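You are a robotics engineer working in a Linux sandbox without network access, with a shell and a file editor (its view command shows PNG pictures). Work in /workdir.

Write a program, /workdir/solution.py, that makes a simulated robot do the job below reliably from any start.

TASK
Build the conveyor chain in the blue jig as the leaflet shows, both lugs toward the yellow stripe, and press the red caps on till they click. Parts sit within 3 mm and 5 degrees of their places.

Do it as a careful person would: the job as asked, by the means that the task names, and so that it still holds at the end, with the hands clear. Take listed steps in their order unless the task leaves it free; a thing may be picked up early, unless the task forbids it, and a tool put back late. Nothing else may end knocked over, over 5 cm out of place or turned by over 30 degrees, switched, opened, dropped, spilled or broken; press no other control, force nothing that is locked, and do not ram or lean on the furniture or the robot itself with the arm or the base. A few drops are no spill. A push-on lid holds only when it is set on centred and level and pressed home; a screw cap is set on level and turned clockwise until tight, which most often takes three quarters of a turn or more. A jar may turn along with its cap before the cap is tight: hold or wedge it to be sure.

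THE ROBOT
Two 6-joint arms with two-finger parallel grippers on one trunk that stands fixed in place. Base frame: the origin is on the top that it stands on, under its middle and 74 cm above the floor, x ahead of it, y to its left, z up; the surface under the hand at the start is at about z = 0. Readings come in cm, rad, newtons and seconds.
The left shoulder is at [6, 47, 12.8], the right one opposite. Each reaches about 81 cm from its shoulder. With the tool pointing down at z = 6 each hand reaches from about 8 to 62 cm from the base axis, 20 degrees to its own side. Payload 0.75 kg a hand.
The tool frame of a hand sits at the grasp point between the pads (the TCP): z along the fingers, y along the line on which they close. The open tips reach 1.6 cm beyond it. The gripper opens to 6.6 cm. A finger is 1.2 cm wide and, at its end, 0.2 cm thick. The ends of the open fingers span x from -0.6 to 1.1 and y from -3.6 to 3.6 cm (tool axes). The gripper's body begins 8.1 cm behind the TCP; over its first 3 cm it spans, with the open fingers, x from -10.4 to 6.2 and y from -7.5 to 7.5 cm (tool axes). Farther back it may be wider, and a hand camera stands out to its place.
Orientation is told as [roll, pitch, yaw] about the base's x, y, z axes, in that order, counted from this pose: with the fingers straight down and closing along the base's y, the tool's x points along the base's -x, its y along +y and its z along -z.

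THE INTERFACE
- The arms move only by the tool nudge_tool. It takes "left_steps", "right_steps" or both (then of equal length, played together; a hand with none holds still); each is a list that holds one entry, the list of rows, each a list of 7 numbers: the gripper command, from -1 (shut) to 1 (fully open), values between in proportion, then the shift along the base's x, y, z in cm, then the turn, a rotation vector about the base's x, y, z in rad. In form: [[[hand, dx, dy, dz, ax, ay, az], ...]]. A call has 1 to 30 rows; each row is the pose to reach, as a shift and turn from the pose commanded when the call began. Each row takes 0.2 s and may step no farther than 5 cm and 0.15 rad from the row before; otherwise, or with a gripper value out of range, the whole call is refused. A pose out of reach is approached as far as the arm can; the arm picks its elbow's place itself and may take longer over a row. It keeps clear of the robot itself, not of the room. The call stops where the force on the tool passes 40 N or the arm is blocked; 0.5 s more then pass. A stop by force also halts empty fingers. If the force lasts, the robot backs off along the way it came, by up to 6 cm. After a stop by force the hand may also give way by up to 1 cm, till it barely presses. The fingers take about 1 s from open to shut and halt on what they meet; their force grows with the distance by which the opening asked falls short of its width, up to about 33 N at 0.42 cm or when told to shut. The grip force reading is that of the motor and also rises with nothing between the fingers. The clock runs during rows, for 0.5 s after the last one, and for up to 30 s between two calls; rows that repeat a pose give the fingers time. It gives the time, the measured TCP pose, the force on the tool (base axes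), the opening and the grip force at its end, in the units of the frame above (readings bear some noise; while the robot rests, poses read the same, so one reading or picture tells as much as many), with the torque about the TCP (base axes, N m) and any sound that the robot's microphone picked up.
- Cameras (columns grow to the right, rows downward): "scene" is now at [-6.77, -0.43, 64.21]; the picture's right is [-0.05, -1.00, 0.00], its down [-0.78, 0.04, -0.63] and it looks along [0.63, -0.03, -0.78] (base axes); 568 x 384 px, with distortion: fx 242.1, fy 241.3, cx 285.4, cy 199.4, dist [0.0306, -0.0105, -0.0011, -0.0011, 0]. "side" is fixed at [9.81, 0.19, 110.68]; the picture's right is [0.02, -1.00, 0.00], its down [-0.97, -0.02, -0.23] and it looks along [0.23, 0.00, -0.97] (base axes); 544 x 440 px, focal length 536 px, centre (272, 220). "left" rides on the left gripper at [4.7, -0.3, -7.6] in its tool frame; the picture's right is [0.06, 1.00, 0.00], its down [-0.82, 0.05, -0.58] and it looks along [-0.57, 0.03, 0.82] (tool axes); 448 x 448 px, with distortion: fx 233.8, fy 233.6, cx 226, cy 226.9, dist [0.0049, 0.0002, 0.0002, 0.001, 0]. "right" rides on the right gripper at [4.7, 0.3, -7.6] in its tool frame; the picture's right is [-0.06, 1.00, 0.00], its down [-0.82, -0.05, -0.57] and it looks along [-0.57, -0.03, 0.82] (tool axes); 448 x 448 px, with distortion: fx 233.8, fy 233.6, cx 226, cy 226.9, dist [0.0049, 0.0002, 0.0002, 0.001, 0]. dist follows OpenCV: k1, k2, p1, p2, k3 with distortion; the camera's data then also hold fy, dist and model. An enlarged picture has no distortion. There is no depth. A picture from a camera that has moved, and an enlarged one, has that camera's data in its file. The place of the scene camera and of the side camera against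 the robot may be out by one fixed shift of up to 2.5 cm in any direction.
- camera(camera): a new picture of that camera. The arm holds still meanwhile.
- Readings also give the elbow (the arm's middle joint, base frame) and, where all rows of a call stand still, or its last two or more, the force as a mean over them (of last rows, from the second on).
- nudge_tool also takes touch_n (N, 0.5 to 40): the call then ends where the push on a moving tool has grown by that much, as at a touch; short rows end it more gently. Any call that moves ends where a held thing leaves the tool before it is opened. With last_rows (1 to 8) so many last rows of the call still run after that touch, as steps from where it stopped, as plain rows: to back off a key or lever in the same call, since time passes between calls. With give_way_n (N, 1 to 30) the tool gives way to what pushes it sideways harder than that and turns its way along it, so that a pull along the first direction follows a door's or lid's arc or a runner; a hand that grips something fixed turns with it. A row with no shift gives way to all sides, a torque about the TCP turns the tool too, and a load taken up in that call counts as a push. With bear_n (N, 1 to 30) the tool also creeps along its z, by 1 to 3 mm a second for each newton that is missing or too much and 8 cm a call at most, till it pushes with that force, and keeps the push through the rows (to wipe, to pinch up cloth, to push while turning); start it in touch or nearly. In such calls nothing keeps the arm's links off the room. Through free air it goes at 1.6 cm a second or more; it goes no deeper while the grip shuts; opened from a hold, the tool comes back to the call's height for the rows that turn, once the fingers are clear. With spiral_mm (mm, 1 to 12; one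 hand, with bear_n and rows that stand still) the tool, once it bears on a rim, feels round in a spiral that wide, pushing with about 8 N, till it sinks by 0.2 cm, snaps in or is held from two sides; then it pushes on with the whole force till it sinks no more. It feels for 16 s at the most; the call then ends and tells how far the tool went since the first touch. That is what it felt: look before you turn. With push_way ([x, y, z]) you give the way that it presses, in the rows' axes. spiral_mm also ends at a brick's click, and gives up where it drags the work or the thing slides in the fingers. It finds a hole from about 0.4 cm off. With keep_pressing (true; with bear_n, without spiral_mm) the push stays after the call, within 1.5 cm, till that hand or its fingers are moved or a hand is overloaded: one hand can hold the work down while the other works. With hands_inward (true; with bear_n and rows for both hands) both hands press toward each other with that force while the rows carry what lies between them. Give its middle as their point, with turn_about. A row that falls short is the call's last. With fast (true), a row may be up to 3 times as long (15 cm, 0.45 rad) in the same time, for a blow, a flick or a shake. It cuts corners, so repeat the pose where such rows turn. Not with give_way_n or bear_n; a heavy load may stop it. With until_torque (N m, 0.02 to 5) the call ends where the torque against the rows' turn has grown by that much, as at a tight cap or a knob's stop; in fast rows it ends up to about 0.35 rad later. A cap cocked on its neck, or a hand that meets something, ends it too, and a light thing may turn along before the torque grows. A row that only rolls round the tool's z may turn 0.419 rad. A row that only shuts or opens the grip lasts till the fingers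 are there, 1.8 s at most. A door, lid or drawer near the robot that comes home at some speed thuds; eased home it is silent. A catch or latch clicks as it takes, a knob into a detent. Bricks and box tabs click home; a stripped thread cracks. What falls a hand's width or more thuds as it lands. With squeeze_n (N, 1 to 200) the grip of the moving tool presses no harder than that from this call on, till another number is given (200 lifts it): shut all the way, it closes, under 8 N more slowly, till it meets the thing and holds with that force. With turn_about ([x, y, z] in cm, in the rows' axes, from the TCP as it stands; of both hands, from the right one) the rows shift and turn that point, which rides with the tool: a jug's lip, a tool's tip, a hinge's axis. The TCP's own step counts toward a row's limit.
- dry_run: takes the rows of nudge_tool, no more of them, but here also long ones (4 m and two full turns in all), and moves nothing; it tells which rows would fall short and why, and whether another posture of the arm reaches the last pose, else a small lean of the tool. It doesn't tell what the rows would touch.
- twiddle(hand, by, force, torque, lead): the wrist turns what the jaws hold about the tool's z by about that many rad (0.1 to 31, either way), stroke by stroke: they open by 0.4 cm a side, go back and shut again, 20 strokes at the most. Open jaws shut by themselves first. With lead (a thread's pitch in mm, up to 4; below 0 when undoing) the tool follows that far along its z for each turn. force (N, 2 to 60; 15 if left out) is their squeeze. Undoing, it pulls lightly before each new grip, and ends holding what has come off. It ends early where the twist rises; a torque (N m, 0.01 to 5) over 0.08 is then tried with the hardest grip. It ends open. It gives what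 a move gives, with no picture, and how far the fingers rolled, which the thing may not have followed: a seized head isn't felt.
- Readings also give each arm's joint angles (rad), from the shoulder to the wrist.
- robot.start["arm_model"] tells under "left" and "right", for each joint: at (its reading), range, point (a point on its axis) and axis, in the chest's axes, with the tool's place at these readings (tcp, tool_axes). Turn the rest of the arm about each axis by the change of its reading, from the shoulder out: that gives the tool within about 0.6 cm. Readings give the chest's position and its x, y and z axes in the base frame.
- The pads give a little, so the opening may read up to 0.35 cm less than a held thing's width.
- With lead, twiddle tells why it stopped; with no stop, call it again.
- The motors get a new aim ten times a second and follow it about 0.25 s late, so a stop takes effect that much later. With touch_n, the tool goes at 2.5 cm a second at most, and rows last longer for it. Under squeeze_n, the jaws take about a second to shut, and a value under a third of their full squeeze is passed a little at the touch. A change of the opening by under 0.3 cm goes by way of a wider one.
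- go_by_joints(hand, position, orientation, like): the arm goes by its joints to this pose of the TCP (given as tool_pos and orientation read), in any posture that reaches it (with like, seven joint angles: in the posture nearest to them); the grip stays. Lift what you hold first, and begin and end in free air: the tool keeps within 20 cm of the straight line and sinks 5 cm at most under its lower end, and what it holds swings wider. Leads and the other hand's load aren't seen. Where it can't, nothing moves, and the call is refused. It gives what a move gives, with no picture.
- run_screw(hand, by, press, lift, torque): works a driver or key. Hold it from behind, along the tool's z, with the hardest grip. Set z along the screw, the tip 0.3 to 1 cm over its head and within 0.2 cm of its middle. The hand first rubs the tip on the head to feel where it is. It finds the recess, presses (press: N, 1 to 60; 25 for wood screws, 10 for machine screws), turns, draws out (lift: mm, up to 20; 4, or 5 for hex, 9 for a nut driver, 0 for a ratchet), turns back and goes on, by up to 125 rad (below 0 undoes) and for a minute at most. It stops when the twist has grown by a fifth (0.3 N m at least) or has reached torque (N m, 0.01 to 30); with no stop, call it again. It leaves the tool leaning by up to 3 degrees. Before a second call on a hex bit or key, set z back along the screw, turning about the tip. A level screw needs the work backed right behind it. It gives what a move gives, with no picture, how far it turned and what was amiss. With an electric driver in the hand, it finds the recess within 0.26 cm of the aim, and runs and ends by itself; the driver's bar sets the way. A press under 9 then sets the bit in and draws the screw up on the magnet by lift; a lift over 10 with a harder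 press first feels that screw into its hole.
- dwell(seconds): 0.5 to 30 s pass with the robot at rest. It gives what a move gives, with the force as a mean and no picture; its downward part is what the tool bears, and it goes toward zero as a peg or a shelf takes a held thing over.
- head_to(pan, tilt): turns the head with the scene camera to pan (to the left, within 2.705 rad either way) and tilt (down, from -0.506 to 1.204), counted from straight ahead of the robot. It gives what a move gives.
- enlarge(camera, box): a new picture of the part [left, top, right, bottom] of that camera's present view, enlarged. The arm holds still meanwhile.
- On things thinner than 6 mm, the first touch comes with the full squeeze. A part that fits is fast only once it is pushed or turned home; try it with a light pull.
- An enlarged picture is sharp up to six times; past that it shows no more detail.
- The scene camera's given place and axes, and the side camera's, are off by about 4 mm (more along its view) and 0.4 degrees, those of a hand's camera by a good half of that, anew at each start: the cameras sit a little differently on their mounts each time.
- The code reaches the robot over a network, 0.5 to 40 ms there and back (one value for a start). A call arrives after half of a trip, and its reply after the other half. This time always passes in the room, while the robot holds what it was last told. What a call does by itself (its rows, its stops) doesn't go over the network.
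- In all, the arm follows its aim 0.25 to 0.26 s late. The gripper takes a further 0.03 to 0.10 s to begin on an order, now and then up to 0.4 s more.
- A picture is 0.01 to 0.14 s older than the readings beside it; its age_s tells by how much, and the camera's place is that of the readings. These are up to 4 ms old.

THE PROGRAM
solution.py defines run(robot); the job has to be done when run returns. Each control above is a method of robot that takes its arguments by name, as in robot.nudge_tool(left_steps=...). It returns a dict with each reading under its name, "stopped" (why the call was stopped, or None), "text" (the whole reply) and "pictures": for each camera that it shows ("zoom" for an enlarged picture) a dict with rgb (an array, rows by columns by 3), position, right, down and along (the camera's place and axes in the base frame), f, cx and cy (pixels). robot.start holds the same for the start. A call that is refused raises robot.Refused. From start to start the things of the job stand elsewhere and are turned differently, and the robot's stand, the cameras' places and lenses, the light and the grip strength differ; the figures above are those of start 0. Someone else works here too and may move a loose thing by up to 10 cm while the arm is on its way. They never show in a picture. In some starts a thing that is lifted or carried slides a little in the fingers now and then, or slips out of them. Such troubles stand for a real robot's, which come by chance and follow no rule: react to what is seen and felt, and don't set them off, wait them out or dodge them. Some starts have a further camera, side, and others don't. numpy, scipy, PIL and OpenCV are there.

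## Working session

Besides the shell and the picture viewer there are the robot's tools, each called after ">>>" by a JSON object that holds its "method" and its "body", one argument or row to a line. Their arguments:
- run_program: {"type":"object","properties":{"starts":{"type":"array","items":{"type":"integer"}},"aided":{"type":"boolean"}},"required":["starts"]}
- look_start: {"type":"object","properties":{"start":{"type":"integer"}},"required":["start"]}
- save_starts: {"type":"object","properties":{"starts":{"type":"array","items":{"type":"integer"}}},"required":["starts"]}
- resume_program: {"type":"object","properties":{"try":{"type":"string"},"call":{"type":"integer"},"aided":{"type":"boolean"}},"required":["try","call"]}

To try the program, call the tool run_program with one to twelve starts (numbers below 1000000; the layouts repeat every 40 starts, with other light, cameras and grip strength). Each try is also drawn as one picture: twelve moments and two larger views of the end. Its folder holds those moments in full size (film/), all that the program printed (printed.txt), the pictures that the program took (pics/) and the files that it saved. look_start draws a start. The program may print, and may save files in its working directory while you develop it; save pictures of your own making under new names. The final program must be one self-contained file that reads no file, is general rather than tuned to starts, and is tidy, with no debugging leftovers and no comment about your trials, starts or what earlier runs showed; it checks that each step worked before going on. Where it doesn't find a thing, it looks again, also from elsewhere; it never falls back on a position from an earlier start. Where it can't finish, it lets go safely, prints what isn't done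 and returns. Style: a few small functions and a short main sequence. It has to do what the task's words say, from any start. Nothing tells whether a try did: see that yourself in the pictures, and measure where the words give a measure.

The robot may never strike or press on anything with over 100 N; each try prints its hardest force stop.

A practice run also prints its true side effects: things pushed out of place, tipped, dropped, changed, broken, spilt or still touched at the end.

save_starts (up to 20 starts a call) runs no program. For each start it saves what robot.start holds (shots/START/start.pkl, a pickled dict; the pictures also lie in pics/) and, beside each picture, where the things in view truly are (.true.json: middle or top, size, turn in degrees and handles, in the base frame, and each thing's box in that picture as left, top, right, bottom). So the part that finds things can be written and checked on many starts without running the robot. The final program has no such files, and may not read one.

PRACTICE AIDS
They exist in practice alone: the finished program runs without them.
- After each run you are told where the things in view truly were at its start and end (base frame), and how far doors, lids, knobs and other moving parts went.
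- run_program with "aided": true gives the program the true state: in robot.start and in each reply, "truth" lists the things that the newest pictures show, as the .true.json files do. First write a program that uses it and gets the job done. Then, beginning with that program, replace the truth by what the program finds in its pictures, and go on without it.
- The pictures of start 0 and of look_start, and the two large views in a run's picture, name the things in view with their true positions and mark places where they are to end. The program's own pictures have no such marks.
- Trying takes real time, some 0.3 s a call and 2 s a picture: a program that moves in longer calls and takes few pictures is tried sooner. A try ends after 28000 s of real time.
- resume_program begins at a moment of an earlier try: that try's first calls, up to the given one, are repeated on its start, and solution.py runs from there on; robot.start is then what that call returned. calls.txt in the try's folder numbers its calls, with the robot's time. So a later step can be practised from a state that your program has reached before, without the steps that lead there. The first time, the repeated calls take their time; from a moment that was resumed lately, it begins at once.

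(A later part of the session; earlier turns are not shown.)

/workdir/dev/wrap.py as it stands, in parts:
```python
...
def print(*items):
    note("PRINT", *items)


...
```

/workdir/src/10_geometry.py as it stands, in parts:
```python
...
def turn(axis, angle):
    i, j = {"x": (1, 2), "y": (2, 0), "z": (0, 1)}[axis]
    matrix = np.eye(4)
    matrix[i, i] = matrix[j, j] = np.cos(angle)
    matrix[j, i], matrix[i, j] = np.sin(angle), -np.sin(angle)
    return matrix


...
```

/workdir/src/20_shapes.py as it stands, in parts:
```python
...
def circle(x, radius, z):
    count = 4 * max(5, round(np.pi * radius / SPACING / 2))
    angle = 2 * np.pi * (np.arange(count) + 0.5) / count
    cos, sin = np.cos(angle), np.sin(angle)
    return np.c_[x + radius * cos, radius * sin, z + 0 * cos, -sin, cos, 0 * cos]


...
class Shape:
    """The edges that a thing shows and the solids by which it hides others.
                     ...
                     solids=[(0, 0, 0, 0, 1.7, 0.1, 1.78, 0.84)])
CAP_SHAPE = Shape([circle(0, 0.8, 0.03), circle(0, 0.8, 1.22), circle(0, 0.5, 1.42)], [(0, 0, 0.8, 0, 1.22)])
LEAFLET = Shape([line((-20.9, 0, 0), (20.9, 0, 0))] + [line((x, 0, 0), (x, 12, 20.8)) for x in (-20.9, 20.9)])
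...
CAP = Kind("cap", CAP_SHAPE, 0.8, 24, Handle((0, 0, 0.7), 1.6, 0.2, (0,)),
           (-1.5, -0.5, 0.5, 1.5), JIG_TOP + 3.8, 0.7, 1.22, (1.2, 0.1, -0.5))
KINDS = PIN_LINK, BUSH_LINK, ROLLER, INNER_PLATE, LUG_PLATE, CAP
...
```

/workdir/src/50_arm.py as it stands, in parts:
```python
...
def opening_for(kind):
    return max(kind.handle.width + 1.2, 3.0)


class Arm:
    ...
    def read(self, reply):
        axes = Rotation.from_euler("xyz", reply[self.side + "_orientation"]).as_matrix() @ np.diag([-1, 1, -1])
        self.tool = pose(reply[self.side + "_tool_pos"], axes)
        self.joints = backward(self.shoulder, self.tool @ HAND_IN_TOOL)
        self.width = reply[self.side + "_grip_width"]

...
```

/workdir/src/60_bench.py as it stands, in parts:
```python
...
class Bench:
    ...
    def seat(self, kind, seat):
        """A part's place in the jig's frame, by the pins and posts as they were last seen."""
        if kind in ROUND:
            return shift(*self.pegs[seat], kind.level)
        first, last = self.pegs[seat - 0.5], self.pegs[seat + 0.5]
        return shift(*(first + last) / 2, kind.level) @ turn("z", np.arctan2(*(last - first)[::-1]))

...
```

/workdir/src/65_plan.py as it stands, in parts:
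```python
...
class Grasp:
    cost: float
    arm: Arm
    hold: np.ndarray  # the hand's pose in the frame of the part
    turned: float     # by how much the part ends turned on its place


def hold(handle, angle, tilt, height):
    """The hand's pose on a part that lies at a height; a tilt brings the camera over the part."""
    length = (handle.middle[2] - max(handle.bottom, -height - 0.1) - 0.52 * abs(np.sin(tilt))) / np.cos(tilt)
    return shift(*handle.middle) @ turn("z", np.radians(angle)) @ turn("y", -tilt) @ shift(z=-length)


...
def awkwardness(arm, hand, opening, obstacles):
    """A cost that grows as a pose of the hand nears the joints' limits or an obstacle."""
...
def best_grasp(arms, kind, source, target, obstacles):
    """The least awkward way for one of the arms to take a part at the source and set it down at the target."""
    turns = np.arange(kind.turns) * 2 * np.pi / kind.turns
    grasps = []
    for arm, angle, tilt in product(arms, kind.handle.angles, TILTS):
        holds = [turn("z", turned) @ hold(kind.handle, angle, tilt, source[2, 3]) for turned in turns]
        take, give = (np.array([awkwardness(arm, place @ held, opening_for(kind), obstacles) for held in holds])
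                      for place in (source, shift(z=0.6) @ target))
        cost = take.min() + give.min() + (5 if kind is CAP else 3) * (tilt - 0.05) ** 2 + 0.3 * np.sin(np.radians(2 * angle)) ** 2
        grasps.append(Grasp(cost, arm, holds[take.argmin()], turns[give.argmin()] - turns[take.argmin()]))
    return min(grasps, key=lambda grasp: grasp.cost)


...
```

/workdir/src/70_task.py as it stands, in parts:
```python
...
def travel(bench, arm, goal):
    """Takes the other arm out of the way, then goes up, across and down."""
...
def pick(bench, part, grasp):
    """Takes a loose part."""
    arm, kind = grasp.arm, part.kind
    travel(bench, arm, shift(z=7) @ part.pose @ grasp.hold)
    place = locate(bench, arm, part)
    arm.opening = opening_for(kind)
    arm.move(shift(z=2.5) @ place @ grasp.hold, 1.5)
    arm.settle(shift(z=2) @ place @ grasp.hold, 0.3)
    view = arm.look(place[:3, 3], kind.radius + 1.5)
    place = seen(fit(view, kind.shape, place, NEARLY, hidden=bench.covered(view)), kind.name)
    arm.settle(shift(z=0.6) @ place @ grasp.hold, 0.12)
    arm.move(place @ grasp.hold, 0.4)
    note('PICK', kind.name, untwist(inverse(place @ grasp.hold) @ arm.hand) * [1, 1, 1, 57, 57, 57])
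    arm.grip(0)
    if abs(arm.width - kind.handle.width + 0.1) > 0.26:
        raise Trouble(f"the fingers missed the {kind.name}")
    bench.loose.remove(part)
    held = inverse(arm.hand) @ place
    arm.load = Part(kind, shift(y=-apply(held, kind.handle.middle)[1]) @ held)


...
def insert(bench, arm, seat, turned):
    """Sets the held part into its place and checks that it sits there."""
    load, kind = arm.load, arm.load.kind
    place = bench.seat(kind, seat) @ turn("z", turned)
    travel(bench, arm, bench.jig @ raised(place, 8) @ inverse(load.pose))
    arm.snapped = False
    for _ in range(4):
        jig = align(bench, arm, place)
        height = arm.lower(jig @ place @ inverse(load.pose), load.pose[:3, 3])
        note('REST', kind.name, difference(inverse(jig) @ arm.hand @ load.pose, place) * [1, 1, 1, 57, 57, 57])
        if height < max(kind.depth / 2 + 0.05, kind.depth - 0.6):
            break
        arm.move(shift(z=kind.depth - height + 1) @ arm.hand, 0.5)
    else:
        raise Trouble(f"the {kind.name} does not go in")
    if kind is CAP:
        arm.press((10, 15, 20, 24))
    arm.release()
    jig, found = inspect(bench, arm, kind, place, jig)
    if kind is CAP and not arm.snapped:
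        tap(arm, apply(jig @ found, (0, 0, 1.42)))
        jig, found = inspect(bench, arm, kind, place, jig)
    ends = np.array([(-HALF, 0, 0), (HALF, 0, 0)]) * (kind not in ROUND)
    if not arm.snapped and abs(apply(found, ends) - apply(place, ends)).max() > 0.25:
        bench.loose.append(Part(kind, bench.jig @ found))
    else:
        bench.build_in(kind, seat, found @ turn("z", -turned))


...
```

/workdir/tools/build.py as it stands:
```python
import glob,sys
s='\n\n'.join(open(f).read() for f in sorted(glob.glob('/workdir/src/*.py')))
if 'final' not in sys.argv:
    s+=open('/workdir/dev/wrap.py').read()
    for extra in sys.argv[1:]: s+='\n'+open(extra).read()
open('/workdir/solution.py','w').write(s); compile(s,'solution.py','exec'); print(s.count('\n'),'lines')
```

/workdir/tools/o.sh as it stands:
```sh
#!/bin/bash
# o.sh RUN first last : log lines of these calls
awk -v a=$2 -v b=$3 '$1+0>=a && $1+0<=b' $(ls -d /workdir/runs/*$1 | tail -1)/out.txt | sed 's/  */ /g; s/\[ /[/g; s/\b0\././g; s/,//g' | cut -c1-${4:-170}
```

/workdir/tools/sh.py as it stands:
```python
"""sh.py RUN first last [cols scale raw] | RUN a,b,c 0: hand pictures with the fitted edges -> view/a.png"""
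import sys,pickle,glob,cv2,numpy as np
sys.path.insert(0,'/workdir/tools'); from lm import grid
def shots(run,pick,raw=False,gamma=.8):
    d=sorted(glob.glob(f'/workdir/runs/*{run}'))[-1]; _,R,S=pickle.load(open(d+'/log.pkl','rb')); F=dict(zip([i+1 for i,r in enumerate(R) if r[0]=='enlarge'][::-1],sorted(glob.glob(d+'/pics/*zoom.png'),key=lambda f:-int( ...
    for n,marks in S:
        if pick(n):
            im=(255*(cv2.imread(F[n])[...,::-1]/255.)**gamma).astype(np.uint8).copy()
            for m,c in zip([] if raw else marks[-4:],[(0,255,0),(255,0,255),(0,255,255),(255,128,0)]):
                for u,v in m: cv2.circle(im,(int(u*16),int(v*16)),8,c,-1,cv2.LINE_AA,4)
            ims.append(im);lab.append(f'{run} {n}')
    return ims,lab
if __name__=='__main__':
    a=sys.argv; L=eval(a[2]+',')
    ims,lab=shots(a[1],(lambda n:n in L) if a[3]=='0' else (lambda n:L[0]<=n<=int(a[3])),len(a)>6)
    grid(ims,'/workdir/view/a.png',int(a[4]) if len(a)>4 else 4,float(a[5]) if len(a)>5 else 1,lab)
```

View /workdir/view/a.png

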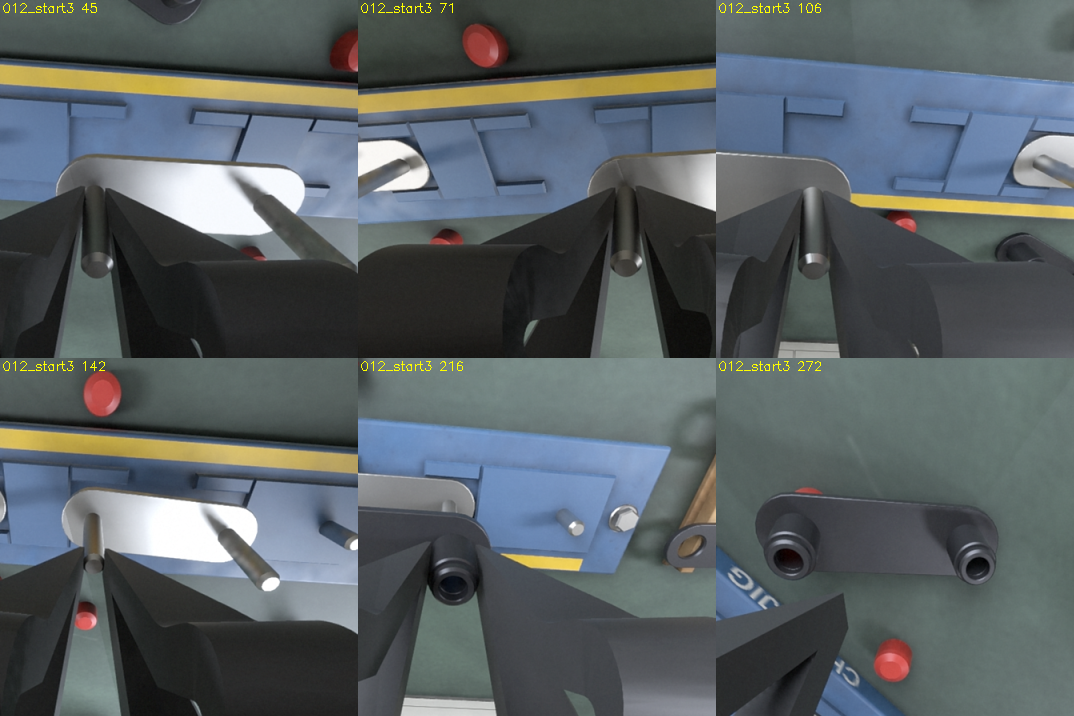

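```bash
cd /workdir && bash tools/o.sh 012_start5 790 875 190 | grep -v " settle "; bash tools/o.sh 012_start5 66 80 190 | grep -v " settle "
```

```text
 790 l move 1190.10 [29.37 -8.27 9.67] [-.15 -.02 -.33 .51 -.03 .47] w 3.01 F [-6.3 12.9 -2.7]
 792 fit learn 69 .78 [.01 .09 .35 1.16 1.14 .01] z .35
 793 l move 1193.20 [29.36 -8.22 3.25] [-.17 -.05 .11 -.09 -.06 -.18] w 3.01 F [.6 -1.1 3.3]
 795 fit pick 69 .69 [-.04 .07 -.02 .42 .27 -. ] z .32
 799 l move 1200.80 [29.55 -8.07 .64] [.06 .04 .02 -.07 -.06 -.07] w 3.01 F [1.7 -.8 2.2]
 799 PICK cap [. -.07 .02 -.01 .09 -.07]
 800 l grip 1201.70 [29.56 -8.18 .64] w 1.57 F [5.1 -10.0 1.9]
 801 l move 1204.10 [29.57 -8.18 9.85] [.01 -. -.15 .13 .12 -.03] w 1.57 F [-5.8 14.0 -2.5]
 802 l move 1206.50 [36.23 12.98 10.52] [-.07 -.1 .52 -.51 -.46 .1 ] w 1.57 F [4.9 -6.6 .6]
 805 fit see_load 45 .79 [-.06 -. -.03 -.11 .1 -.06] z 8.40
 805 fit see_load 44 .79 [-.07 -.01 -.04 -.38 .07 -.66] z 8.40
 805 HELD [.18 -.01 -.31 12.68 -7.54 -118.81]
 805 fit learn 1165 .71 [.09 -.02 .03 -.22 -.63 .18] z .06
 805 ALIGN [.05 .07 -1.98 .02 -.23 .15]
 809 fit see_load 44 .79 [-. -.01 -. -.32 .01 -.16] z 6.39
 809 fit see_load 44 .79 [-. -.01 -. -.32 . -.52] z 6.39
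 809 HELD [.18 -.01 -.32 12.47 -7.89 -118.93]
 809 fit align 937 .70 [-.03 .03 -.01 -.1 -.06 -.11] z .06
 809 ALIGN [-.08 .01 .02 -.44 .32 -.11]
 810 l move 1213.50 [36.43 13.01 6.45] [.2 -.14 .61 -.71 -.52 -.08] w 1.57 F [.2 -1.6 9.5]
 810 REST cap [.15 .22 .78 .52 -.71 -.08]
 811 l move 1214.90 [36.27 13.17 7.43] [-.17 .16 .07 .17 .23 .03] w 1.57 F [.0 .6 -4.7]
 813 fit see_load 45 .77 [.14 . .11 .02 -12.69 .08] z 7.18
 813 fit see_load 45 .81 [.14 . .1 -.03 -12.97 .61] z 7.18
 813 HELD [.39 -.01 -.16 25.72 -15.49 -117.22]
 813 fit learn 1054 .71 [.07 .02 .01 -.12 -.58 .1 ] z .03
 813 ALIGN [.1 -.13 -.71 -8.27 -8.56 .09]
 816 fit see_load 45 .82 [. . -. -.04 -.31 -.03] z 6.39
 816 fit see_load 45 .81 [.01 . . -.08 -.24 -.28] z 6.39
 816 HELD [.39 -.01 -.16 26.01 -15.72 -117.19]
 816 fit align 996 .71 [-.02 .02 .02 -.24 -.05 .09] z .08
 816 ALIGN [-.04 -.02 .04 -.26 -.16 .34]
 817 l move 1219.10 [36.62 12.8 6.48] [.28 -.25 .67 -.84 -.45 .24] w 1.57 F [.9 .0 9.5]
 817 REST cap [.26 .29 .83 .45 -.83 .25]
 818 l move 1220.50 [36.5 12.9 7.53] [-.12 .1 .19 -.13 .12 .27] w 1.57 F [-.4 -.6 -4.9]
 820 fit see_load 45 .77 [.1 -. .07 -.08 -8.48 -.05] z 7.26
 820 fit see_load 45 .77 [.11 -. .07 -.05 -8.79 -.16] z 7.26
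 820 HELD [.51 -.01 -.04 34.75 -20.88 -115.45]
 820 fit learn 1114 .72 [.07 .03 .04 -.29 -.57 .35] z .08
 820 ALIGN [-.05 .09 -.78 -5.03 -5.51 -.27]
 823 fit see_load 45 .78 [. -. . -.02 -.14 -.04] z 6.56
 823 fit see_load 45 .77 [. -. . -.01 -.16 -.07] z 6.56
 823 HELD [.52 -.01 -.03 34.87 -21. -115.45]
 823 fit align 1141 .71 [-.01 . -. .04 -.02 -.1 ] z .06
 823 ALIGN [.04 -.02 -.13 -.26 -.04 -.14]
 824 l move 1224.70 [36.57 12.64 6.53] [.12 -.34 .55 -.66 -.47 -.33] w 1.57 F [-1.9 -1.2 8.8]
 824 REST cap [.34 .13 .88 .47 -.67 -.33]
 825 l move 1226.00 [36.39 12.75 7.38] [-.17 .11 .02 -.22 .2 .36] w 1.57 F [-.8 -.3 -4.4]
 827 fit see_load 45 .70 [.05 . .04 -.14 -3.76 -.18] z 7.08
 827 fit see_load 45 .70 [.06 . .04 -.08 -3.9 -.33] z 7.08
 827 HELD [.57 -.01 .04 38.66 -23.44 -114.64]
 827 fit learn 1209 .72 [.04 .04 .03 -.19 -.42 .44] z .05
 827 ALIGN [.09 .18 -.63 -1.89 -2.09 .28]
 830 fit see_load 45 .72 [.01 . .01 -.02 -.1 -.04] z 6.34
 830 fit see_load 45 .72 [.01 . .01 -.01 -.12 -.01] z 6.34
 830 HELD [.58 -.01 .05 38.74 -23.53 -114.64]
 830 fit align 1164 .71 [-. .01 . .03 -.05 -.13] z .04
 830 ALIGN [.01 -.04 .08 .14 -.2 -.26]
 831 l move 1230.50 [36.67 12.64 6.45] [.18 -.29 .69 -.76 -.62 -.24] w 1.57 F [-1.1 2.4 9.1]
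 831 REST cap [.29 .19 .8 .62 -.76 -.23]
 832 l move 1231.80 [36.61 12.73 7.4 ] [-.06 .09 .05 .06 -.21 -.17] w 1.57 F [.3 .3 -5.2]
 832 PRINT Looking again as the cap does not go in.
 832 TROUBLE the cap does not go in
 833 l move 1233.20 [36.58 12.8 10.01] [-.03 .07 .01 .05 .1 .19] w 1.57 F [-.5 .4 -4.8]
 834 l move 1238.40 [17.63 2.04 9.64] [.12 .04 -.36 .72 .15 .22] w 1.57 F [-4.8 10.2 -.9]
 836 l move 1241.70 [17.55 2.02 1.27] [.04 .01 -.04 -.03 -.23 .1 ] w 1.57 F [.1 -1.7 2.0]
 837 l move 1243.20 [17.56 1.95 .67] [.05 -.05 .29 -.21 -.1 .06] w 1.57 F [1.1 -.4 7.1]
 838 l move 1244.80 [17.62 1.89 .6 ] [.11 -.12 .83 -.66 .13 .24] w 1.57 F [3.2 -.3 10.2]
 839 l grip 1245.70 [17.61 1.88 .61] w 1.57 F [.9 -2.8 -.5]
 840 l grip 1246.60 [17.61 1.88 .62] w 2.98 F [-.3 1.8 -1.2]
 841 l move 1248.40 [17.54 1.97 2.94] [-.07 .09 -.18 -.06 .08 -.22] w 2.98 F [-.5 .0 -4.1]
 842 l move 1250.40 [17.55 2.01 9.95] [.01 .03 -.05 -.03 -.11 .1 ] w 2.98 F [-.6 1.3 -3.5]
 843 l move 1256.80 [24.8 39.96 23.79] [-.2 -.04 .79 -.06 -1.22 -.63] w 2.98 F [2.3 -.8 -1.7]
 854 PART cap -1.50 [17.69 1.91 . ] left .01 [. -105. -255.] inf
 855 l move 1272.60 [17.54 2.07 9.88] [-.15 .16 -.12 .75 .56 -.53] w 2.98 F [-1.7 7.5 -1.5]
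 857 fit learn 69 .78 [-.04 -.03 .34 -1.42 1.08 -.05] z .34
 858 l move 1275.80 [17.46 1.83 3.07] [-.2 -.06 .04 .01 -.03 -.16] w 2.98 F [-.4 -1.3 2.5]
 860 fit pick 69 .72 [. -. -.09 -.45 .25 . ] z .24
 862 l move 1280.30 [17.62 1.87 .43] [-.03 -.01 -.01 .08 .16 .02] w 2.98 F [.3 .0 2.8]
 862 PICK cap [.02 -.03 -.01 -.18 .04 .03]
 863 l grip 1281.20 [17.68 1.89 .4 ] w 1.60 F [.3 -1.3 .5]
 864 l move 1283.60 [17.69 2.01 9.92] [.01 .12 -.08 .14 -.17 .45] w 1.60 F [.1 .1 -3.8]
 865 l move 1285.90 [36.12 13.38 9.79] [-.05 .15 -.21 .33 .14 .55] w 1.60 F [-5.6 6.9 -1.4]
 868 fit see_load 45 .86 [. . -.02 .73 -.23 . ] z 8.01
 868 fit see_load 45 .87 [. . -.03 .77 -.26 .22] z 8.00
 868 HELD [.02 . -.19 .26 -.93 104.03]
 868 fit learn 710 .75 [-.05 .07 .03 -.06 -.12 .01] z .04
 868 ALIGN [-.04 .03 -1.58 .19 .51 -.37]
 871 fit see_load 45 .87 [. . . -.03 .01 -. ] z 6.32
 871 fit see_load 45 .87 [. . . -.04 .01 -. ] z 6.32
 871 HELD [.02 . -.18 .24 -.89 104.03]
 871 fit align 524 .75 [.03 -. -.04 .14 -.07 .02] z -.02
 871 ALIGN [.01 -.04 .07 -.11 -.04 .1 ]
 872 l move 1291.40 [36.13 13.19 5.78] [-.01 -.13 .18 -.24 -.13 -.13] w 1.60 F [.8 -1.8 2.5]
 873 l move 1292.70 [36.14 13.13 5.45] [-. -.19 .32 -.47 -.23 -.15] w 1.60 F [2.1 -2.6 10.7] heard: snap
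 873 REST cap [.19 -. -.02 .24 -.47 -.15]
 874 l grip 1293.70 [36.14 13.13 5.47] w 1.60 F [1.2 -.5 -.8]
 875 l grip 1294.60 [36.09 13.08 5.47] w 2.98 F [1.8 -1.7 -.4]
 66 l move 98.70 [10.41 21.61 9.99] [-.05 .16 -.01 -.25 -.1 -.16] w .70 F [.0 .6 -4.7]
 67 l move 103.90 [36.03 .88 9.19] [-.24 .26 -.81 1.11 .54 -.1 ] w .70 F [-5.7 9.4 -2.2]
 69 fit see_load 193 .81 [.03 -.03 . -.04 -.23 -.18] z 7.41
 69 fit see_load 193 .81 [.03 -.03 . -.03 -.23 -.19] z 7.41
 69 HELD [-.36 -3.17 -.81 -7.66 7.86 -89.31]
 69 fit learn 490 .76 [.06 . -.06 .39 1.05 .03] z -.04
 69 ALIGN [.23 -.14 -5.19 -.1 1.01 .48]
 73 fit see_load 192 .67 [-.02 .01 .01 -.07 .32 .16] z 2.26
 73 fit see_load 192 .67 [-.02 .01 .01 -.06 .33 .16] z 2.26
 73 HELD [-.38 -3.17 -.79 -7.97 8.04 -89.13]
 73 fit align 316 .74 [.04 .07 .07 .54 -.01 -.04] z .06
 73 ALIGN [.1 -. .07 .04 -1.06 -.24]
 75 l move 113.50 [36.43 .46 2.62] [.04 -.1 .31 -.27 -.13 -.13] w .70 F [.4 -1.2 5.5]
 76 l move 114.90 [36.44 .44 2.42] [.06 -.12 .38 -.5 -.12 -.18] w .70 F [.8 -2.9 8.0]
 76 REST pin link [.12 .05 .06 .13 -.49 -.18]
 77 l grip 115.80 [36.43 .44 2.43] w .70 F [-1.8 3.3 -.6]
 78 l grip 117.10 [36.47 .33 2.44] w 3.01 F [.3 -2.6 .2]
 79 l move 118.90 [36.51 .32 4.82] [.04 -.01 -.12 .24 -.07 -.1 ] w 3.01 F [.8 .2 -4.2]
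 80 fit inspect 415 .81 [-.03 -.02 -.04 .37 -.17 -.08] z -.01
 80 fit inspect 258 .80 [.2 .07 .26 -.53 -2.65 -.25] z 1.74
 80 SEATED pin link 1.00 [.2 .07 .26 -.53 -2.65 -.25] .80
 80 PART pin link 1 [36.07 -2.73 1.76] right .01 [. 90. .] inf
```

```bash
cd /workdir && cat > tools/zs.py <<'E'
import glob,re,sys,numpy as np,collections
np.set_printoptions(suppress=True,precision=2,linewidth=200)
far=collections.defaultdict(list);near=collections.defaultdict(list);wid=collections.defaultdict(list);seat=collections.defaultdict(list);rest=collections.defaultdict(list)
for f in sum((glob.glob(f'runs/{g}/out.txt') for g in sys.argv[1:]),[]):
    kind=None;st=0
    for l in open(f):
        m=re.match(r'\s*\d+ PART (\D+) -?\d',l)
        if m: kind=m[1].strip();st=0;continue
        if ' fit learn' in l and st==0 and kind:
            st=1; a=float(l.split()[-1])
        if ' fit pick' in l: far[kind].append(a); near[kind].append(float(l.split()[-1])); st=2
        if ' grip ' in l and st==2: wid[kind].append(float(l.split(' w ')[1].split()[0])); st=3
        if ' SEATED ' in l: seat[kind].append([float(x) for x in l.split('[')[1].split(']')[0].split()])
        if ' REST ' in l: rest[kind].append([float(x) for x in l.split('[')[1].split(']')[0].split()])
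for k in far:
    print(f'{k:12s} n {len(far[k])} far {np.median(far[k]):.2f}+-{np.std(far[k]):.2f} near {np.median(near[k]):.2f}+-{np.std(near[k]):.2f} w {np.median(wid[k]):.2f}+-{np.std(wid[k]):.2f}', 'seated', np.median(seat[k],0), np.std(seat[k],0), 'restz %.2f'%np.median(rest[k],0)[2])
E
python tools/zs.py '010_*' '011_*'; python tools/zs.py '012_*'; grep -h "REST cap" runs/01[012]*/out.txt | sed 's/  */ /g' | awk '{printf "%s | ", $0} END {print ""}' | sed 's/REST cap//g; s/\b0\././g'
```

```text
pin link     n 27 far 0.00+-0.12 near -0.01+-0.08 w 2.73+-0.01 seated [ 0.02  0.02  0.11  0.23 -0.03  0.03] [0.06 0.04 0.03 0.26 0.2  0.21] restz 0.09
bush link    n 29 far -0.01+-0.09 near 0.00+-0.07 w 2.77+-0.01 seated [0.01 0.03 0.05 0.38 0.12 0.01] [0.03 0.03 0.03 0.35 0.31 0.2 ] restz 0.05
roller       n 46 far 0.04+-0.08 near 0.01+-0.08 w 3.27+-0.02 seated [ 0.    0.01  0.06  0.02 -0.26  0.  ] [0.05 0.05 0.05 0.78 0.64 0.  ] restz 0.06
inner plate  n 19 far 1.39+-0.37 near 1.39+-0.36 w 2.74+-0.01 seated [ 0.    0.05 -0.02  0.47 -0.21 -0.03] [0.03 0.04 0.04 0.67 0.55 0.17] restz -0.02
lug plate    n 11 far 0.02+-0.08 near -0.02+-0.08 w 3.76+-0.01 seated [-0.01 -0.04  0.08 -0.15  0.12  0.08] [0.03 0.02 0.04 0.38 0.44 0.19] restz 0.04
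cap          n 21 far 0.32+-0.10 near 0.20+-0.07 w 1.59+-0.01 seated [ 0.07 -0.01  0.01  0.1  -1.4  -0.02] [0.1  0.05 0.04 0.8  1.31 0.07] restz 0.03
pin link     n 10 far -0.02+-0.52 near -0.01+-0.52 w 0.70+-0.01 seated [-0.02  0.04  0.06 -0.46 -0.19 -0.25] [0.09 0.03 0.1  0.82 0.86 0.28] restz 0.11
bush link    n 21 far 0.02+-0.19 near 0.03+-0.18 w 1.54+-0.00 seated [ 0.01  0.04 -0.03 -0.27  0.05  0.3 ] [0.05 0.04 0.05 0.41 0.31 0.4 ] restz -0.07
roller       n 13 far 0.01+-0.13 near 0.00+-0.11 w 3.26+-0.01 seated [-0.02  0.01  0.1  -0.28 -0.12  0.  ] [0.03 0.05 0.04 0.78 0.51 0.  ] restz 0.06
inner plate  n 6 far 1.38+-0.04 near 1.37+-0.05 w 2.73+-0.00 seated [-0.01  0.   -0.04  0.72 -0.07 -0.18] [0.04 0.03 0.02 0.57 0.23 0.12] restz -0.03
lug plate    n 5 far -0.05+-0.07 near -0.07+-0.07 w 0.32+-0.00 seated [-0.01 -0.01  0.03 -0.79  0.05  0.07] [0.01 0.02 0.02 0.57 0.16 0.39] restz 0.02
cap          n 10 far 0.31+-0.07 near 0.21+-0.08 w 1.58+-0.01 seated [ 0.11 -0.03  0.04 -0.98 -1.18  0.04] [0.11 0.06 0.06 0.97 1.31 0.09] restz 0.43
 518  [ .03 .11 .05 .37 -.2 -.14] |  546  [-.15 .13 .13 .34 .34 -.06] |  573  [ .03 .05 .13 .19 -.02 .18] |  598  [ .07 .06 -.03 -.18 -.17 .1 ] |  575  [ .15 .03 -.03 -.04 -.05 -.02] |  674  [ .12 .17 .11 .24 -.03 -.06] |  708  [-.13 .12 . .33 .49 .12] |  746  [ .06 -.06 . .18 .11 .22] |  532  [ .18 -.03 -.03 .15 -.19 .02] |  560  [-.13 .04 .03 .28 .26 .02] |  593  [-.13 -.05 -.01 -.11 .2 -.1 ] |  619  [ .08 .02 .07 -.01 .07 -.08] |  581  [ .09 .02 .07 .14 -.15 -.3 ] |  634  [ .09 -.02 .03 .33 -.37 -.01] |  667  [ .01 .06 -. .22 -.04 -.02] |  701  [-.14 .08 .04 .03 .3 -.27] |  564  [ .21 -.02 . .07 -.11 -.16] |  597  [ .12 . .06 .37 -.64 .02] |  625  [ .08 .12 .08 .08 -.39 -.14] |  657  [ .1 -.11 .01 .11 -.01 .15] |  810  [ .15 .22 .78 .52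 -.71 -.08] |  817  [ .26 .29 .83 .45 -.83 .25] |  824  [ .34 .13 .88 .47 -.67 -.33] |  831  [ .29 .19 .8 .62 -.76 -.23] |  873  [ .19 -. -.02 .24 -.47 -.15] |  907  [-.07 .1 .03 .35 .29 .09] |  932  [-.13 .06 .03 .03 .37 -.08] |  961  [-.09 -.06 .04 -.05 .13 .24] |  655  [ .15 -.03 -.05 .03 -.18 .27] |  683  [ .18 .04 .01 .18 -.26 -.03] |  711  [ .19 .07 .85 .44 -.58 -.15] |  721  [ .23 .12 .93 .2 -.71 -.1 ] |  728  [ .25 .13 .96 .29 -.69 -.09] |  735  [ .41 .17 .8 .73 -.93 .1 ] |  809  [ .16 -.01 .08 -.19 -.23 -.23] |  838  [ .03 .02 .06 -. -.06 -.01] | 
```

```bash
cd /workdir && python tools/sh.py 012_start5 795,809,808,860,871,877 0 3 1.0
```

```text
(no output)
```

View /workdir/view/a.png

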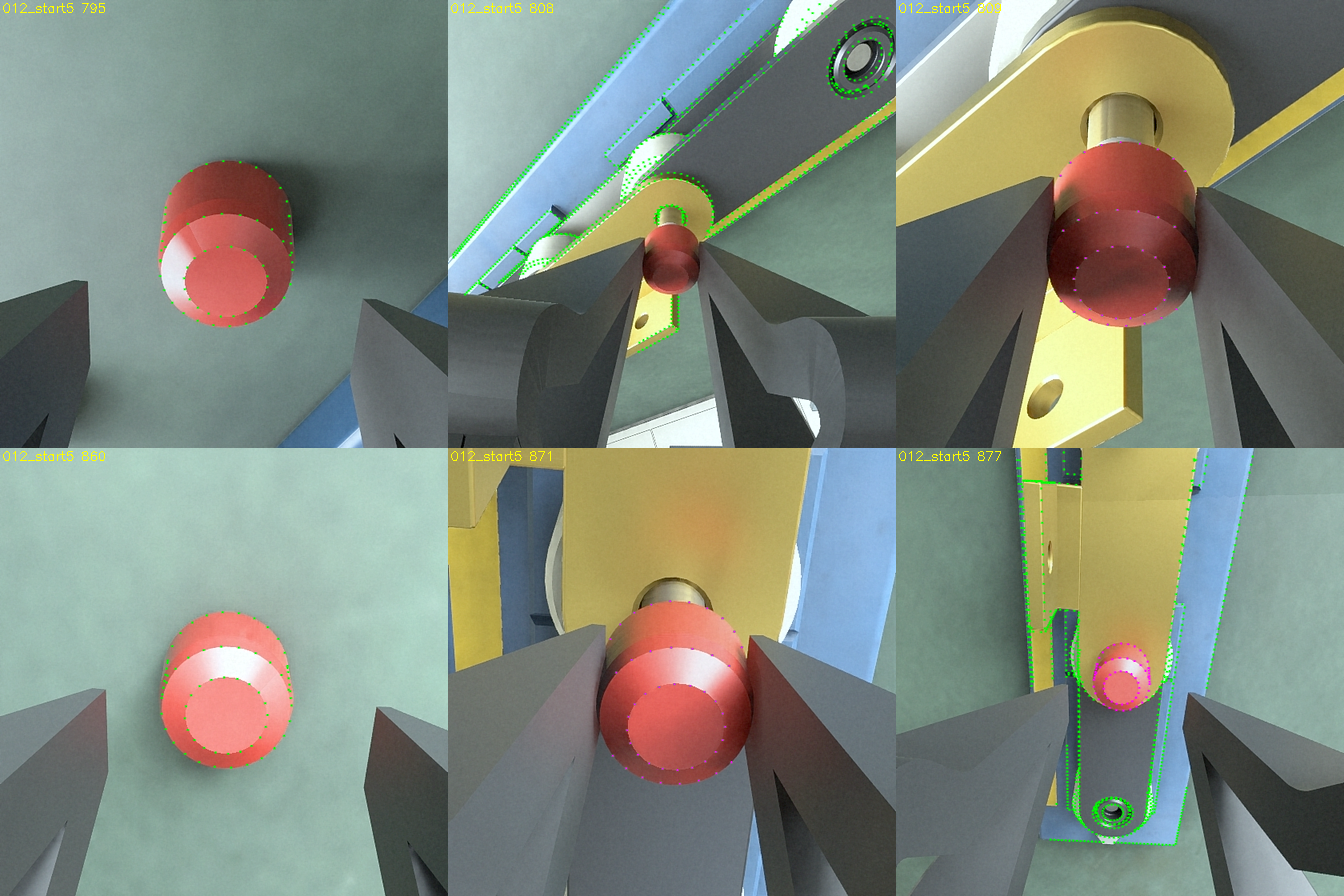

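```bash
cd /workdir && cat tools/sh.py dev/lib.py; ls runs/012_start5/pics | wc -l; ls runs/012_start5/pics | tail -3; cat runs/012_start5/pics/$(ls runs/012_start5/pics | grep json | tail -1)
```

```text
"""sh.py RUN first last [cols scale raw] | RUN a,b,c 0: hand pictures with the fitted edges -> view/a.png"""
import sys,pickle,glob,cv2,numpy as np
sys.path.insert(0,'/workdir/tools'); from lm import grid
def shots(run,pick,raw=False,gamma=.8):
    d=sorted(glob.glob(f'/workdir/runs/*{run}'))[-1]; _,R,S=pickle.load(open(d+'/log.pkl','rb')); F=dict(zip([i+1 for i,r in enumerate(R) if r[0]=='enlarge'][::-1],sorted(glob.glob(d+'/pics/*zoom.png'),key=lambda f:-int(f.split('/')[-1].split('_')[0])))); ims=[];lab=[]
    for n,marks in S:
        if pick(n):
            im=(255*(cv2.imread(F[n])[...,::-1]/255.)**gamma).astype(np.uint8).copy()
            for m,c in zip([] if raw else marks[-4:],[(0,255,0),(255,0,255),(0,255,255),(255,128,0)]):
                for u,v in m: cv2.circle(im,(int(u*16),int(v*16)),8,c,-1,cv2.LINE_AA,4)
            ims.append(im);lab.append(f'{run} {n}')
    return ims,lab
if __name__=='__main__':
    a=sys.argv; L=eval(a[2]+',')
    ims,lab=shots(a[1],(lambda n:n in L) if a[3]=='0' else (lambda n:L[0]<=n<=int(a[3])),len(a)>6)
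    grid(ims,'/workdir/view/a.png',int(a[4]) if len(a)>4 else 4,float(a[5]) if len(a)>5 else 1,lab)
import glob,sys,pickle,time,json,os
for f in sorted(glob.glob('/workdir/src/*.py')): exec(compile(open(f).read(),f,'exec'))
sys.path.insert(0,'/workdir/tools'); from lm import grid; from truth import things
np.set_printoptions(suppress=True,linewidth=200,precision=2)
def draw(view,shape,T,img=None,col=(0,255,0),k=2,hidden=None,gamma=1):
    if img is None: img=cv2.resize((255*(view.rgb/255.)**gamma).astype(np.uint8),None,fx=k,fy=k,interpolation=cv2.INTER_CUBIC)
    E=Fitter(view,shape,T,np.eye(6),hidden=hidden).visible(np.zeros(6))
    for u,v in (view.pixels(apply(T,E[:,:3]))+0.5)*k-0.5: cv2.circle(img,(int(u*16),int(v*16)),10,col,-1,cv2.LINE_AA,4)
    return img
def pic_view(p):
    return View(p['rgb'],p['f'],(p['cx']-.5,p['cy']-.5),pose(p['position'],Rotation.from_matrix(np.c_[p['right'],p['down'],p['along']]).as_matrix()))
532
993_zoom.png
999_zoom.json
999_zoom.png
{"position": [52.55, -25.14, 16.91], "right": [-0.0775, -0.9969, -0.014], "down": [-0.8365, 0.0574, 0.5449], "along": [-0.5424, 0.0538, -0.8384], "f": 935.0, "cx": 220.0, "cy": 571.4, "age_s": 0.035}
```

```bash
cd /workdir && for d in runs/011_start{3,5,7,8,9} runs/012_start{3,5,8}; do echo $d; awk '/ PICK | fit pick/{if($0~/fit pick/) n++} /thud|left the tool|slipped/{if($0!~/PRINT/) print "   lift",n,$0}' $d/out.txt | sed 's/  */ /g' | cut -c1-200; done; bash tools/o.sh 012_start3 137 142;  bash tools/o.sh 012_start5 429 434; bash tools/o.sh 012_start8 241 252; grep -h HELD runs/012*/out.txt | wc -l
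```

```text
runs/011_start3
 lift 5 158 r move 236.60 [19.49 -5.67 9.64] [ -6.76 -9.7 -0.36 -8.37 -9.11 122. ] w 0.00 F [2.8, 5.9, 0.0] stopped in row 15 (right hand): the held thing left the tool; the commanded pose is now the 
 lift 5 158 TROUBLE the bush link slipped out of the fingers
runs/011_start5
 lift 2 65 l move 103.20 [23.43 11.1 9.47] [ -12.57 13.65 -0.53 8.9 -10.68 -107.07] w 0.00 F [0.2, 0.0, 0.1] stopped in row 18 (left hand): the held thing left the tool; the commanded pose is now the 
 lift 2 65 TROUBLE the pin link slipped out of the fingers
 lift 6 191 TROUBLE the bush link slipped out of the fingers
 lift 6 192 l move 280.40 [18.02 11.36 10.06] [ -6.98 -28.64 -12.94 0.18 -0.05 62.83] w 0.00 F [-0.6, -0.6, 0.0] stopped in row 1 (left hand): the held thing left the tool; the commanded pose is now t
runs/011_start7
 lift 1 44 l move 80.20 [34.3 11.61 8.95] [ -1.09 1.52 -1.05 0.58 0.96 -20.44] w 0.00 F [5.1, -7.2, -0.6] stopped in row 19 (left hand): the held thing left the tool; the commanded pose is now the mea
 lift 1 44 TROUBLE the pin link slipped out of the fingers
runs/011_start8
 lift 2 71 r move 104.00 [17.73 -9.96 9.29] [ -18.4 -8.23 -0.71 -0.2 -1.17 -129.9 ] w 0.00 F [1.6, 6.5, 0.4] heard: thud stopped in row 8 (right hand): the held thing left the tool; the commanded pose
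 lift 2 71 TROUBLE the pin link slipped out of the fingers
 lift 3 144 r move 196.70 [12.12 -0.12 3.46] [-0.01 0.02 -6.54 0.12 0. 0.11] w 0.00 F [-0.6, 1.8, 0.5] stopped in row 2 (right hand): the held thing left the tool; the commanded pose is now the measur
 lift 3 <run_path>.Trouble: the right arm was stopped: stopped in row 2 (right hand): the held thing left the tool; the commanded pose is now the measured one
runs/011_start9
 lift 2 70 l move 102.50 [21.95 11.37 9.88] [ -14.37 13.92 -0.12 7.22 -8.59 -101.09] w 0.85 F [-2.3, 4.8, -0.7] heard: thud
 lift 2 70 TROUBLE the pin link slipped out of the fingers
 lift 2 71 l move 103.20 [21.94 11.39 9.89] [ -3.06 -28.61 -13.11 0.31 0.11 -12.29] w 0.00 F [-0.7, 1.8, -0.3] stopped in row 1 (left hand): the held thing left the tool; the commanded pose is now the
runs/012_start3
runs/012_start5
 lift 13 433 TROUBLE the bush link slipped out of the fingers
runs/012_start8
 lift 7 250 l settle 380.70 [20.17 8.24 7.03] [-0.07 0.02 0.45 1.23 0.1 -0.05] w 0.00 F [1.6, -1.9, 2.6] heard: thud
 137 l move 203.40 [12.1 11.01 .78] [.05 -.01 -. .22 -.14 .15] w 3.02 F [-.2 -.5 1.4]
 137 PICK pin link [-.05 .01 -. -.22 .13 .15]
 138 l grip 204.30 [12.11 11.03 .76] w .72 F [1.0 -2.2 .2]
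 139 l move 206.70 [12.09 11.03 10.11] [-.02 -.01 .11 -.4 -.11 -.15] w .72 F [-.8 -.9 -4.8]
 140 l move 212.90 [26.11 .87 9.44] [-.1 -.02 -.56 1.2 .48 -.04] w .69 F [-4.6 8.4 -1.6]
 141 l settle 214.40 [26.3 1.09 8.22] [.1 .2 -.56 1.02 .47 -.02] w .69 F [1.6 -1.4 1.4]
 142 fit see_load 241 .38 [.74 -. -.44 1.18 -.47 -2.87] z 6.88
 142 fit see_load 264 .66 [.15 . -2.96 1.57 -3.53 -3.34] z 4.34
 142 HELD [.08 -3.12 -3.84 4.37 -1.53 -92.92]
 142 fit learn 658 .65 [-.39 . -.11 .24 .9 .06] z -.10
 142 ALIGN [-.35 -.14 -2.29 -2.34 3.92 3.47]
 429 l settle 632.10 [14.86 .18 1.28] [.1 .01 .05 -.15 .24 .07] w 3.01 F [.6 -1.3 1.5]
 430 l move 633.40 [14.65 .1 .64] [-.11 -.06 .01 -.04 -.04 -.34] w 3.01 F [1.6 -1.4 3.3]
 430 PICK bush link [-.07 .11 .01 -.04 .04 -.34]
 431 l grip 634.40 [14.68 .12 .63] w 1.54 F [.3 -1.4 1.0]
 433 l move 638.60 [14.71 .17 9.87] [.04 .04 -.13 .19 -.22 .02] w .00 F [-.1 -1.0 .2]
 433 PRINT Looking again as the bush link slipped out of the fingers.
 433 TROUBLE the bush link slipped out of the fingers
 434 l grip 639.80 [14.65 .15 9.88] w 1.22 F [-.6 .0 .5]
 241 l settle 364.30 [18. 15.43 1.19] [-.01 .03 -.04 -.07 -.16 .08] w 3.05 F [.0 -1.7 2.2]
 242 l move 365.60 [18. 15.35 .63] [-.01 -.05 .01 .1 -.07 -.11] w 3.05 F [.4 -1.1 3.4]
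 242 PICK bush link [-.01 -.05 .01 .1 -.07 -.11]
 243 l grip 366.50 [18.01 15.38 .63] w 1.54 F [.0 .3 -.6]
 244 l move 368.90 [17.94 15.56 10.03] [-.07 .19 .03 .27 .11 -.18] w 1.54 F [.8 .8 -5.3]
 245 l move 371.20 [36.2 1.57 9.22] [.02 .24 -.78 1.06 .44 -.04] w 1.54 F [-8.5 12.5 -3.9]
 246 l settle 372.70 [36.19 1.43 7.82] [-. .1 -.76 .63 .63 -.21] w 1.54 F [9.5 -14.5 .0]
 247 fit see_load 230 .29 [-.07 -.08 -.2 -1.6 -.14 3.18] z 6.99
 247 fit see_load 306 .38 [1.96 .12 -.82 .44 22.61 -.82] z 6.50
 247 PRINT Looking again as the held bush link is not seen where it should be.
 247 TROUBLE the held bush link is not seen where it should be
 248 l move 374.20 [36.11 1.58 9.78] [-.08 .15 -.22 .29 .07 .05] w 1.54 F [-8.1 11.9 -4.3]
 249 l move 379.20 [20.26 8.17 10.61] [.03 -.04 .61 .95 .08 -.48] w 1.54 F [3.4 -7.9 -.7]
 250 l settle 380.70 [20.17 8.24 7.03] [-.07 .02 .45 1.23 .1 -.05] w .00 F [1.6 -1.9 2.6] heard: thud
 250 PRINT While clearing the hands the bush link slipped out of the fingers.
 251 l grip 381.60 [20.11 8.57 7.34] w 1.19 F [-1.4 4.1 -2.0]
 252 l move 382.90 [20.17 8.69 10.43] [.06 .12 .43 .87 .04 -.06] w 1.19 F [.0 .0 -3.6]
110
```

```bash
cd /workdir && python - <<'E'
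import re
def sub(f,a,b):
    s=open(f).read(); assert s.count(a)==1,(f,a,s.count(a)); open(f,'w').write(s.replace(a,b))
sub('src/20_shapes.py','Shape([circle(0, 0.8, 0.03), circle(0, 0.8, 1.22), circle(0, 0.5, 1.42)], [(0, 0, 0.8, 0, 1.22)])','Shape([circle(0, 0.816, 0.03), circle(0, 0.816, 1.245), circle(0, 0.51, 1.45)], [(0, 0, 0.816, 0, 1.245)])')
sub('src/20_shapes.py','0.7, 1.22, (1.2','0.7, 1.245, (1.2')
sub('src/70_task.py','(0, 0, 1.42)','(0, 0, 1.45)')
sub('src/65_plan.py','''    turned: float     # by how much the part ends turned on its place
''','''    taken: float      # which of its like turns the part is taken to lie in
    turned: float     # by how much it ends turned on its place
''')
sub('src/65_plan.py','''        holds = [turn("z", turned) @ hold(kind.handle, angle, tilt, source[2, 3]) for turned in turns]
        take, give = (np.array([awkwardness(arm, place @ held, opening_for(kind), obstacles) for held in holds])
''','''        held = hold(kind.handle, angle, tilt, source[2, 3])
        take, give = (np.array([awkwardness(arm, place @ turn("z", turned) @ held, opening_for(kind), obstacles) for turned in turns])
''')
sub('src/65_plan.py','Grasp(cost, arm, holds[take.argmin()], turns[give.argmin()] - turns[take.argmin()])','Grasp(cost, arm, held, turns[take.argmin()], turns[give.argmin()])')
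sub('src/70_task.py','''    arm, kind = grasp.arm, part.kind
    travel(''','''    arm, kind = grasp.arm, part.kind
    part.pose = part.pose @ turn("z", grasp.taken)
    travel(''')
E
cat > tools/sub.py <<'E'
def sub(f,a,b):
    f='/workdir/'+f; s=open(f).read(); assert s.count(a)==1,(f,a,s.count(a)); open(f,'w').write(s.replace(a,b))
E
python tools/build.py
```

```text
1288 lines
```

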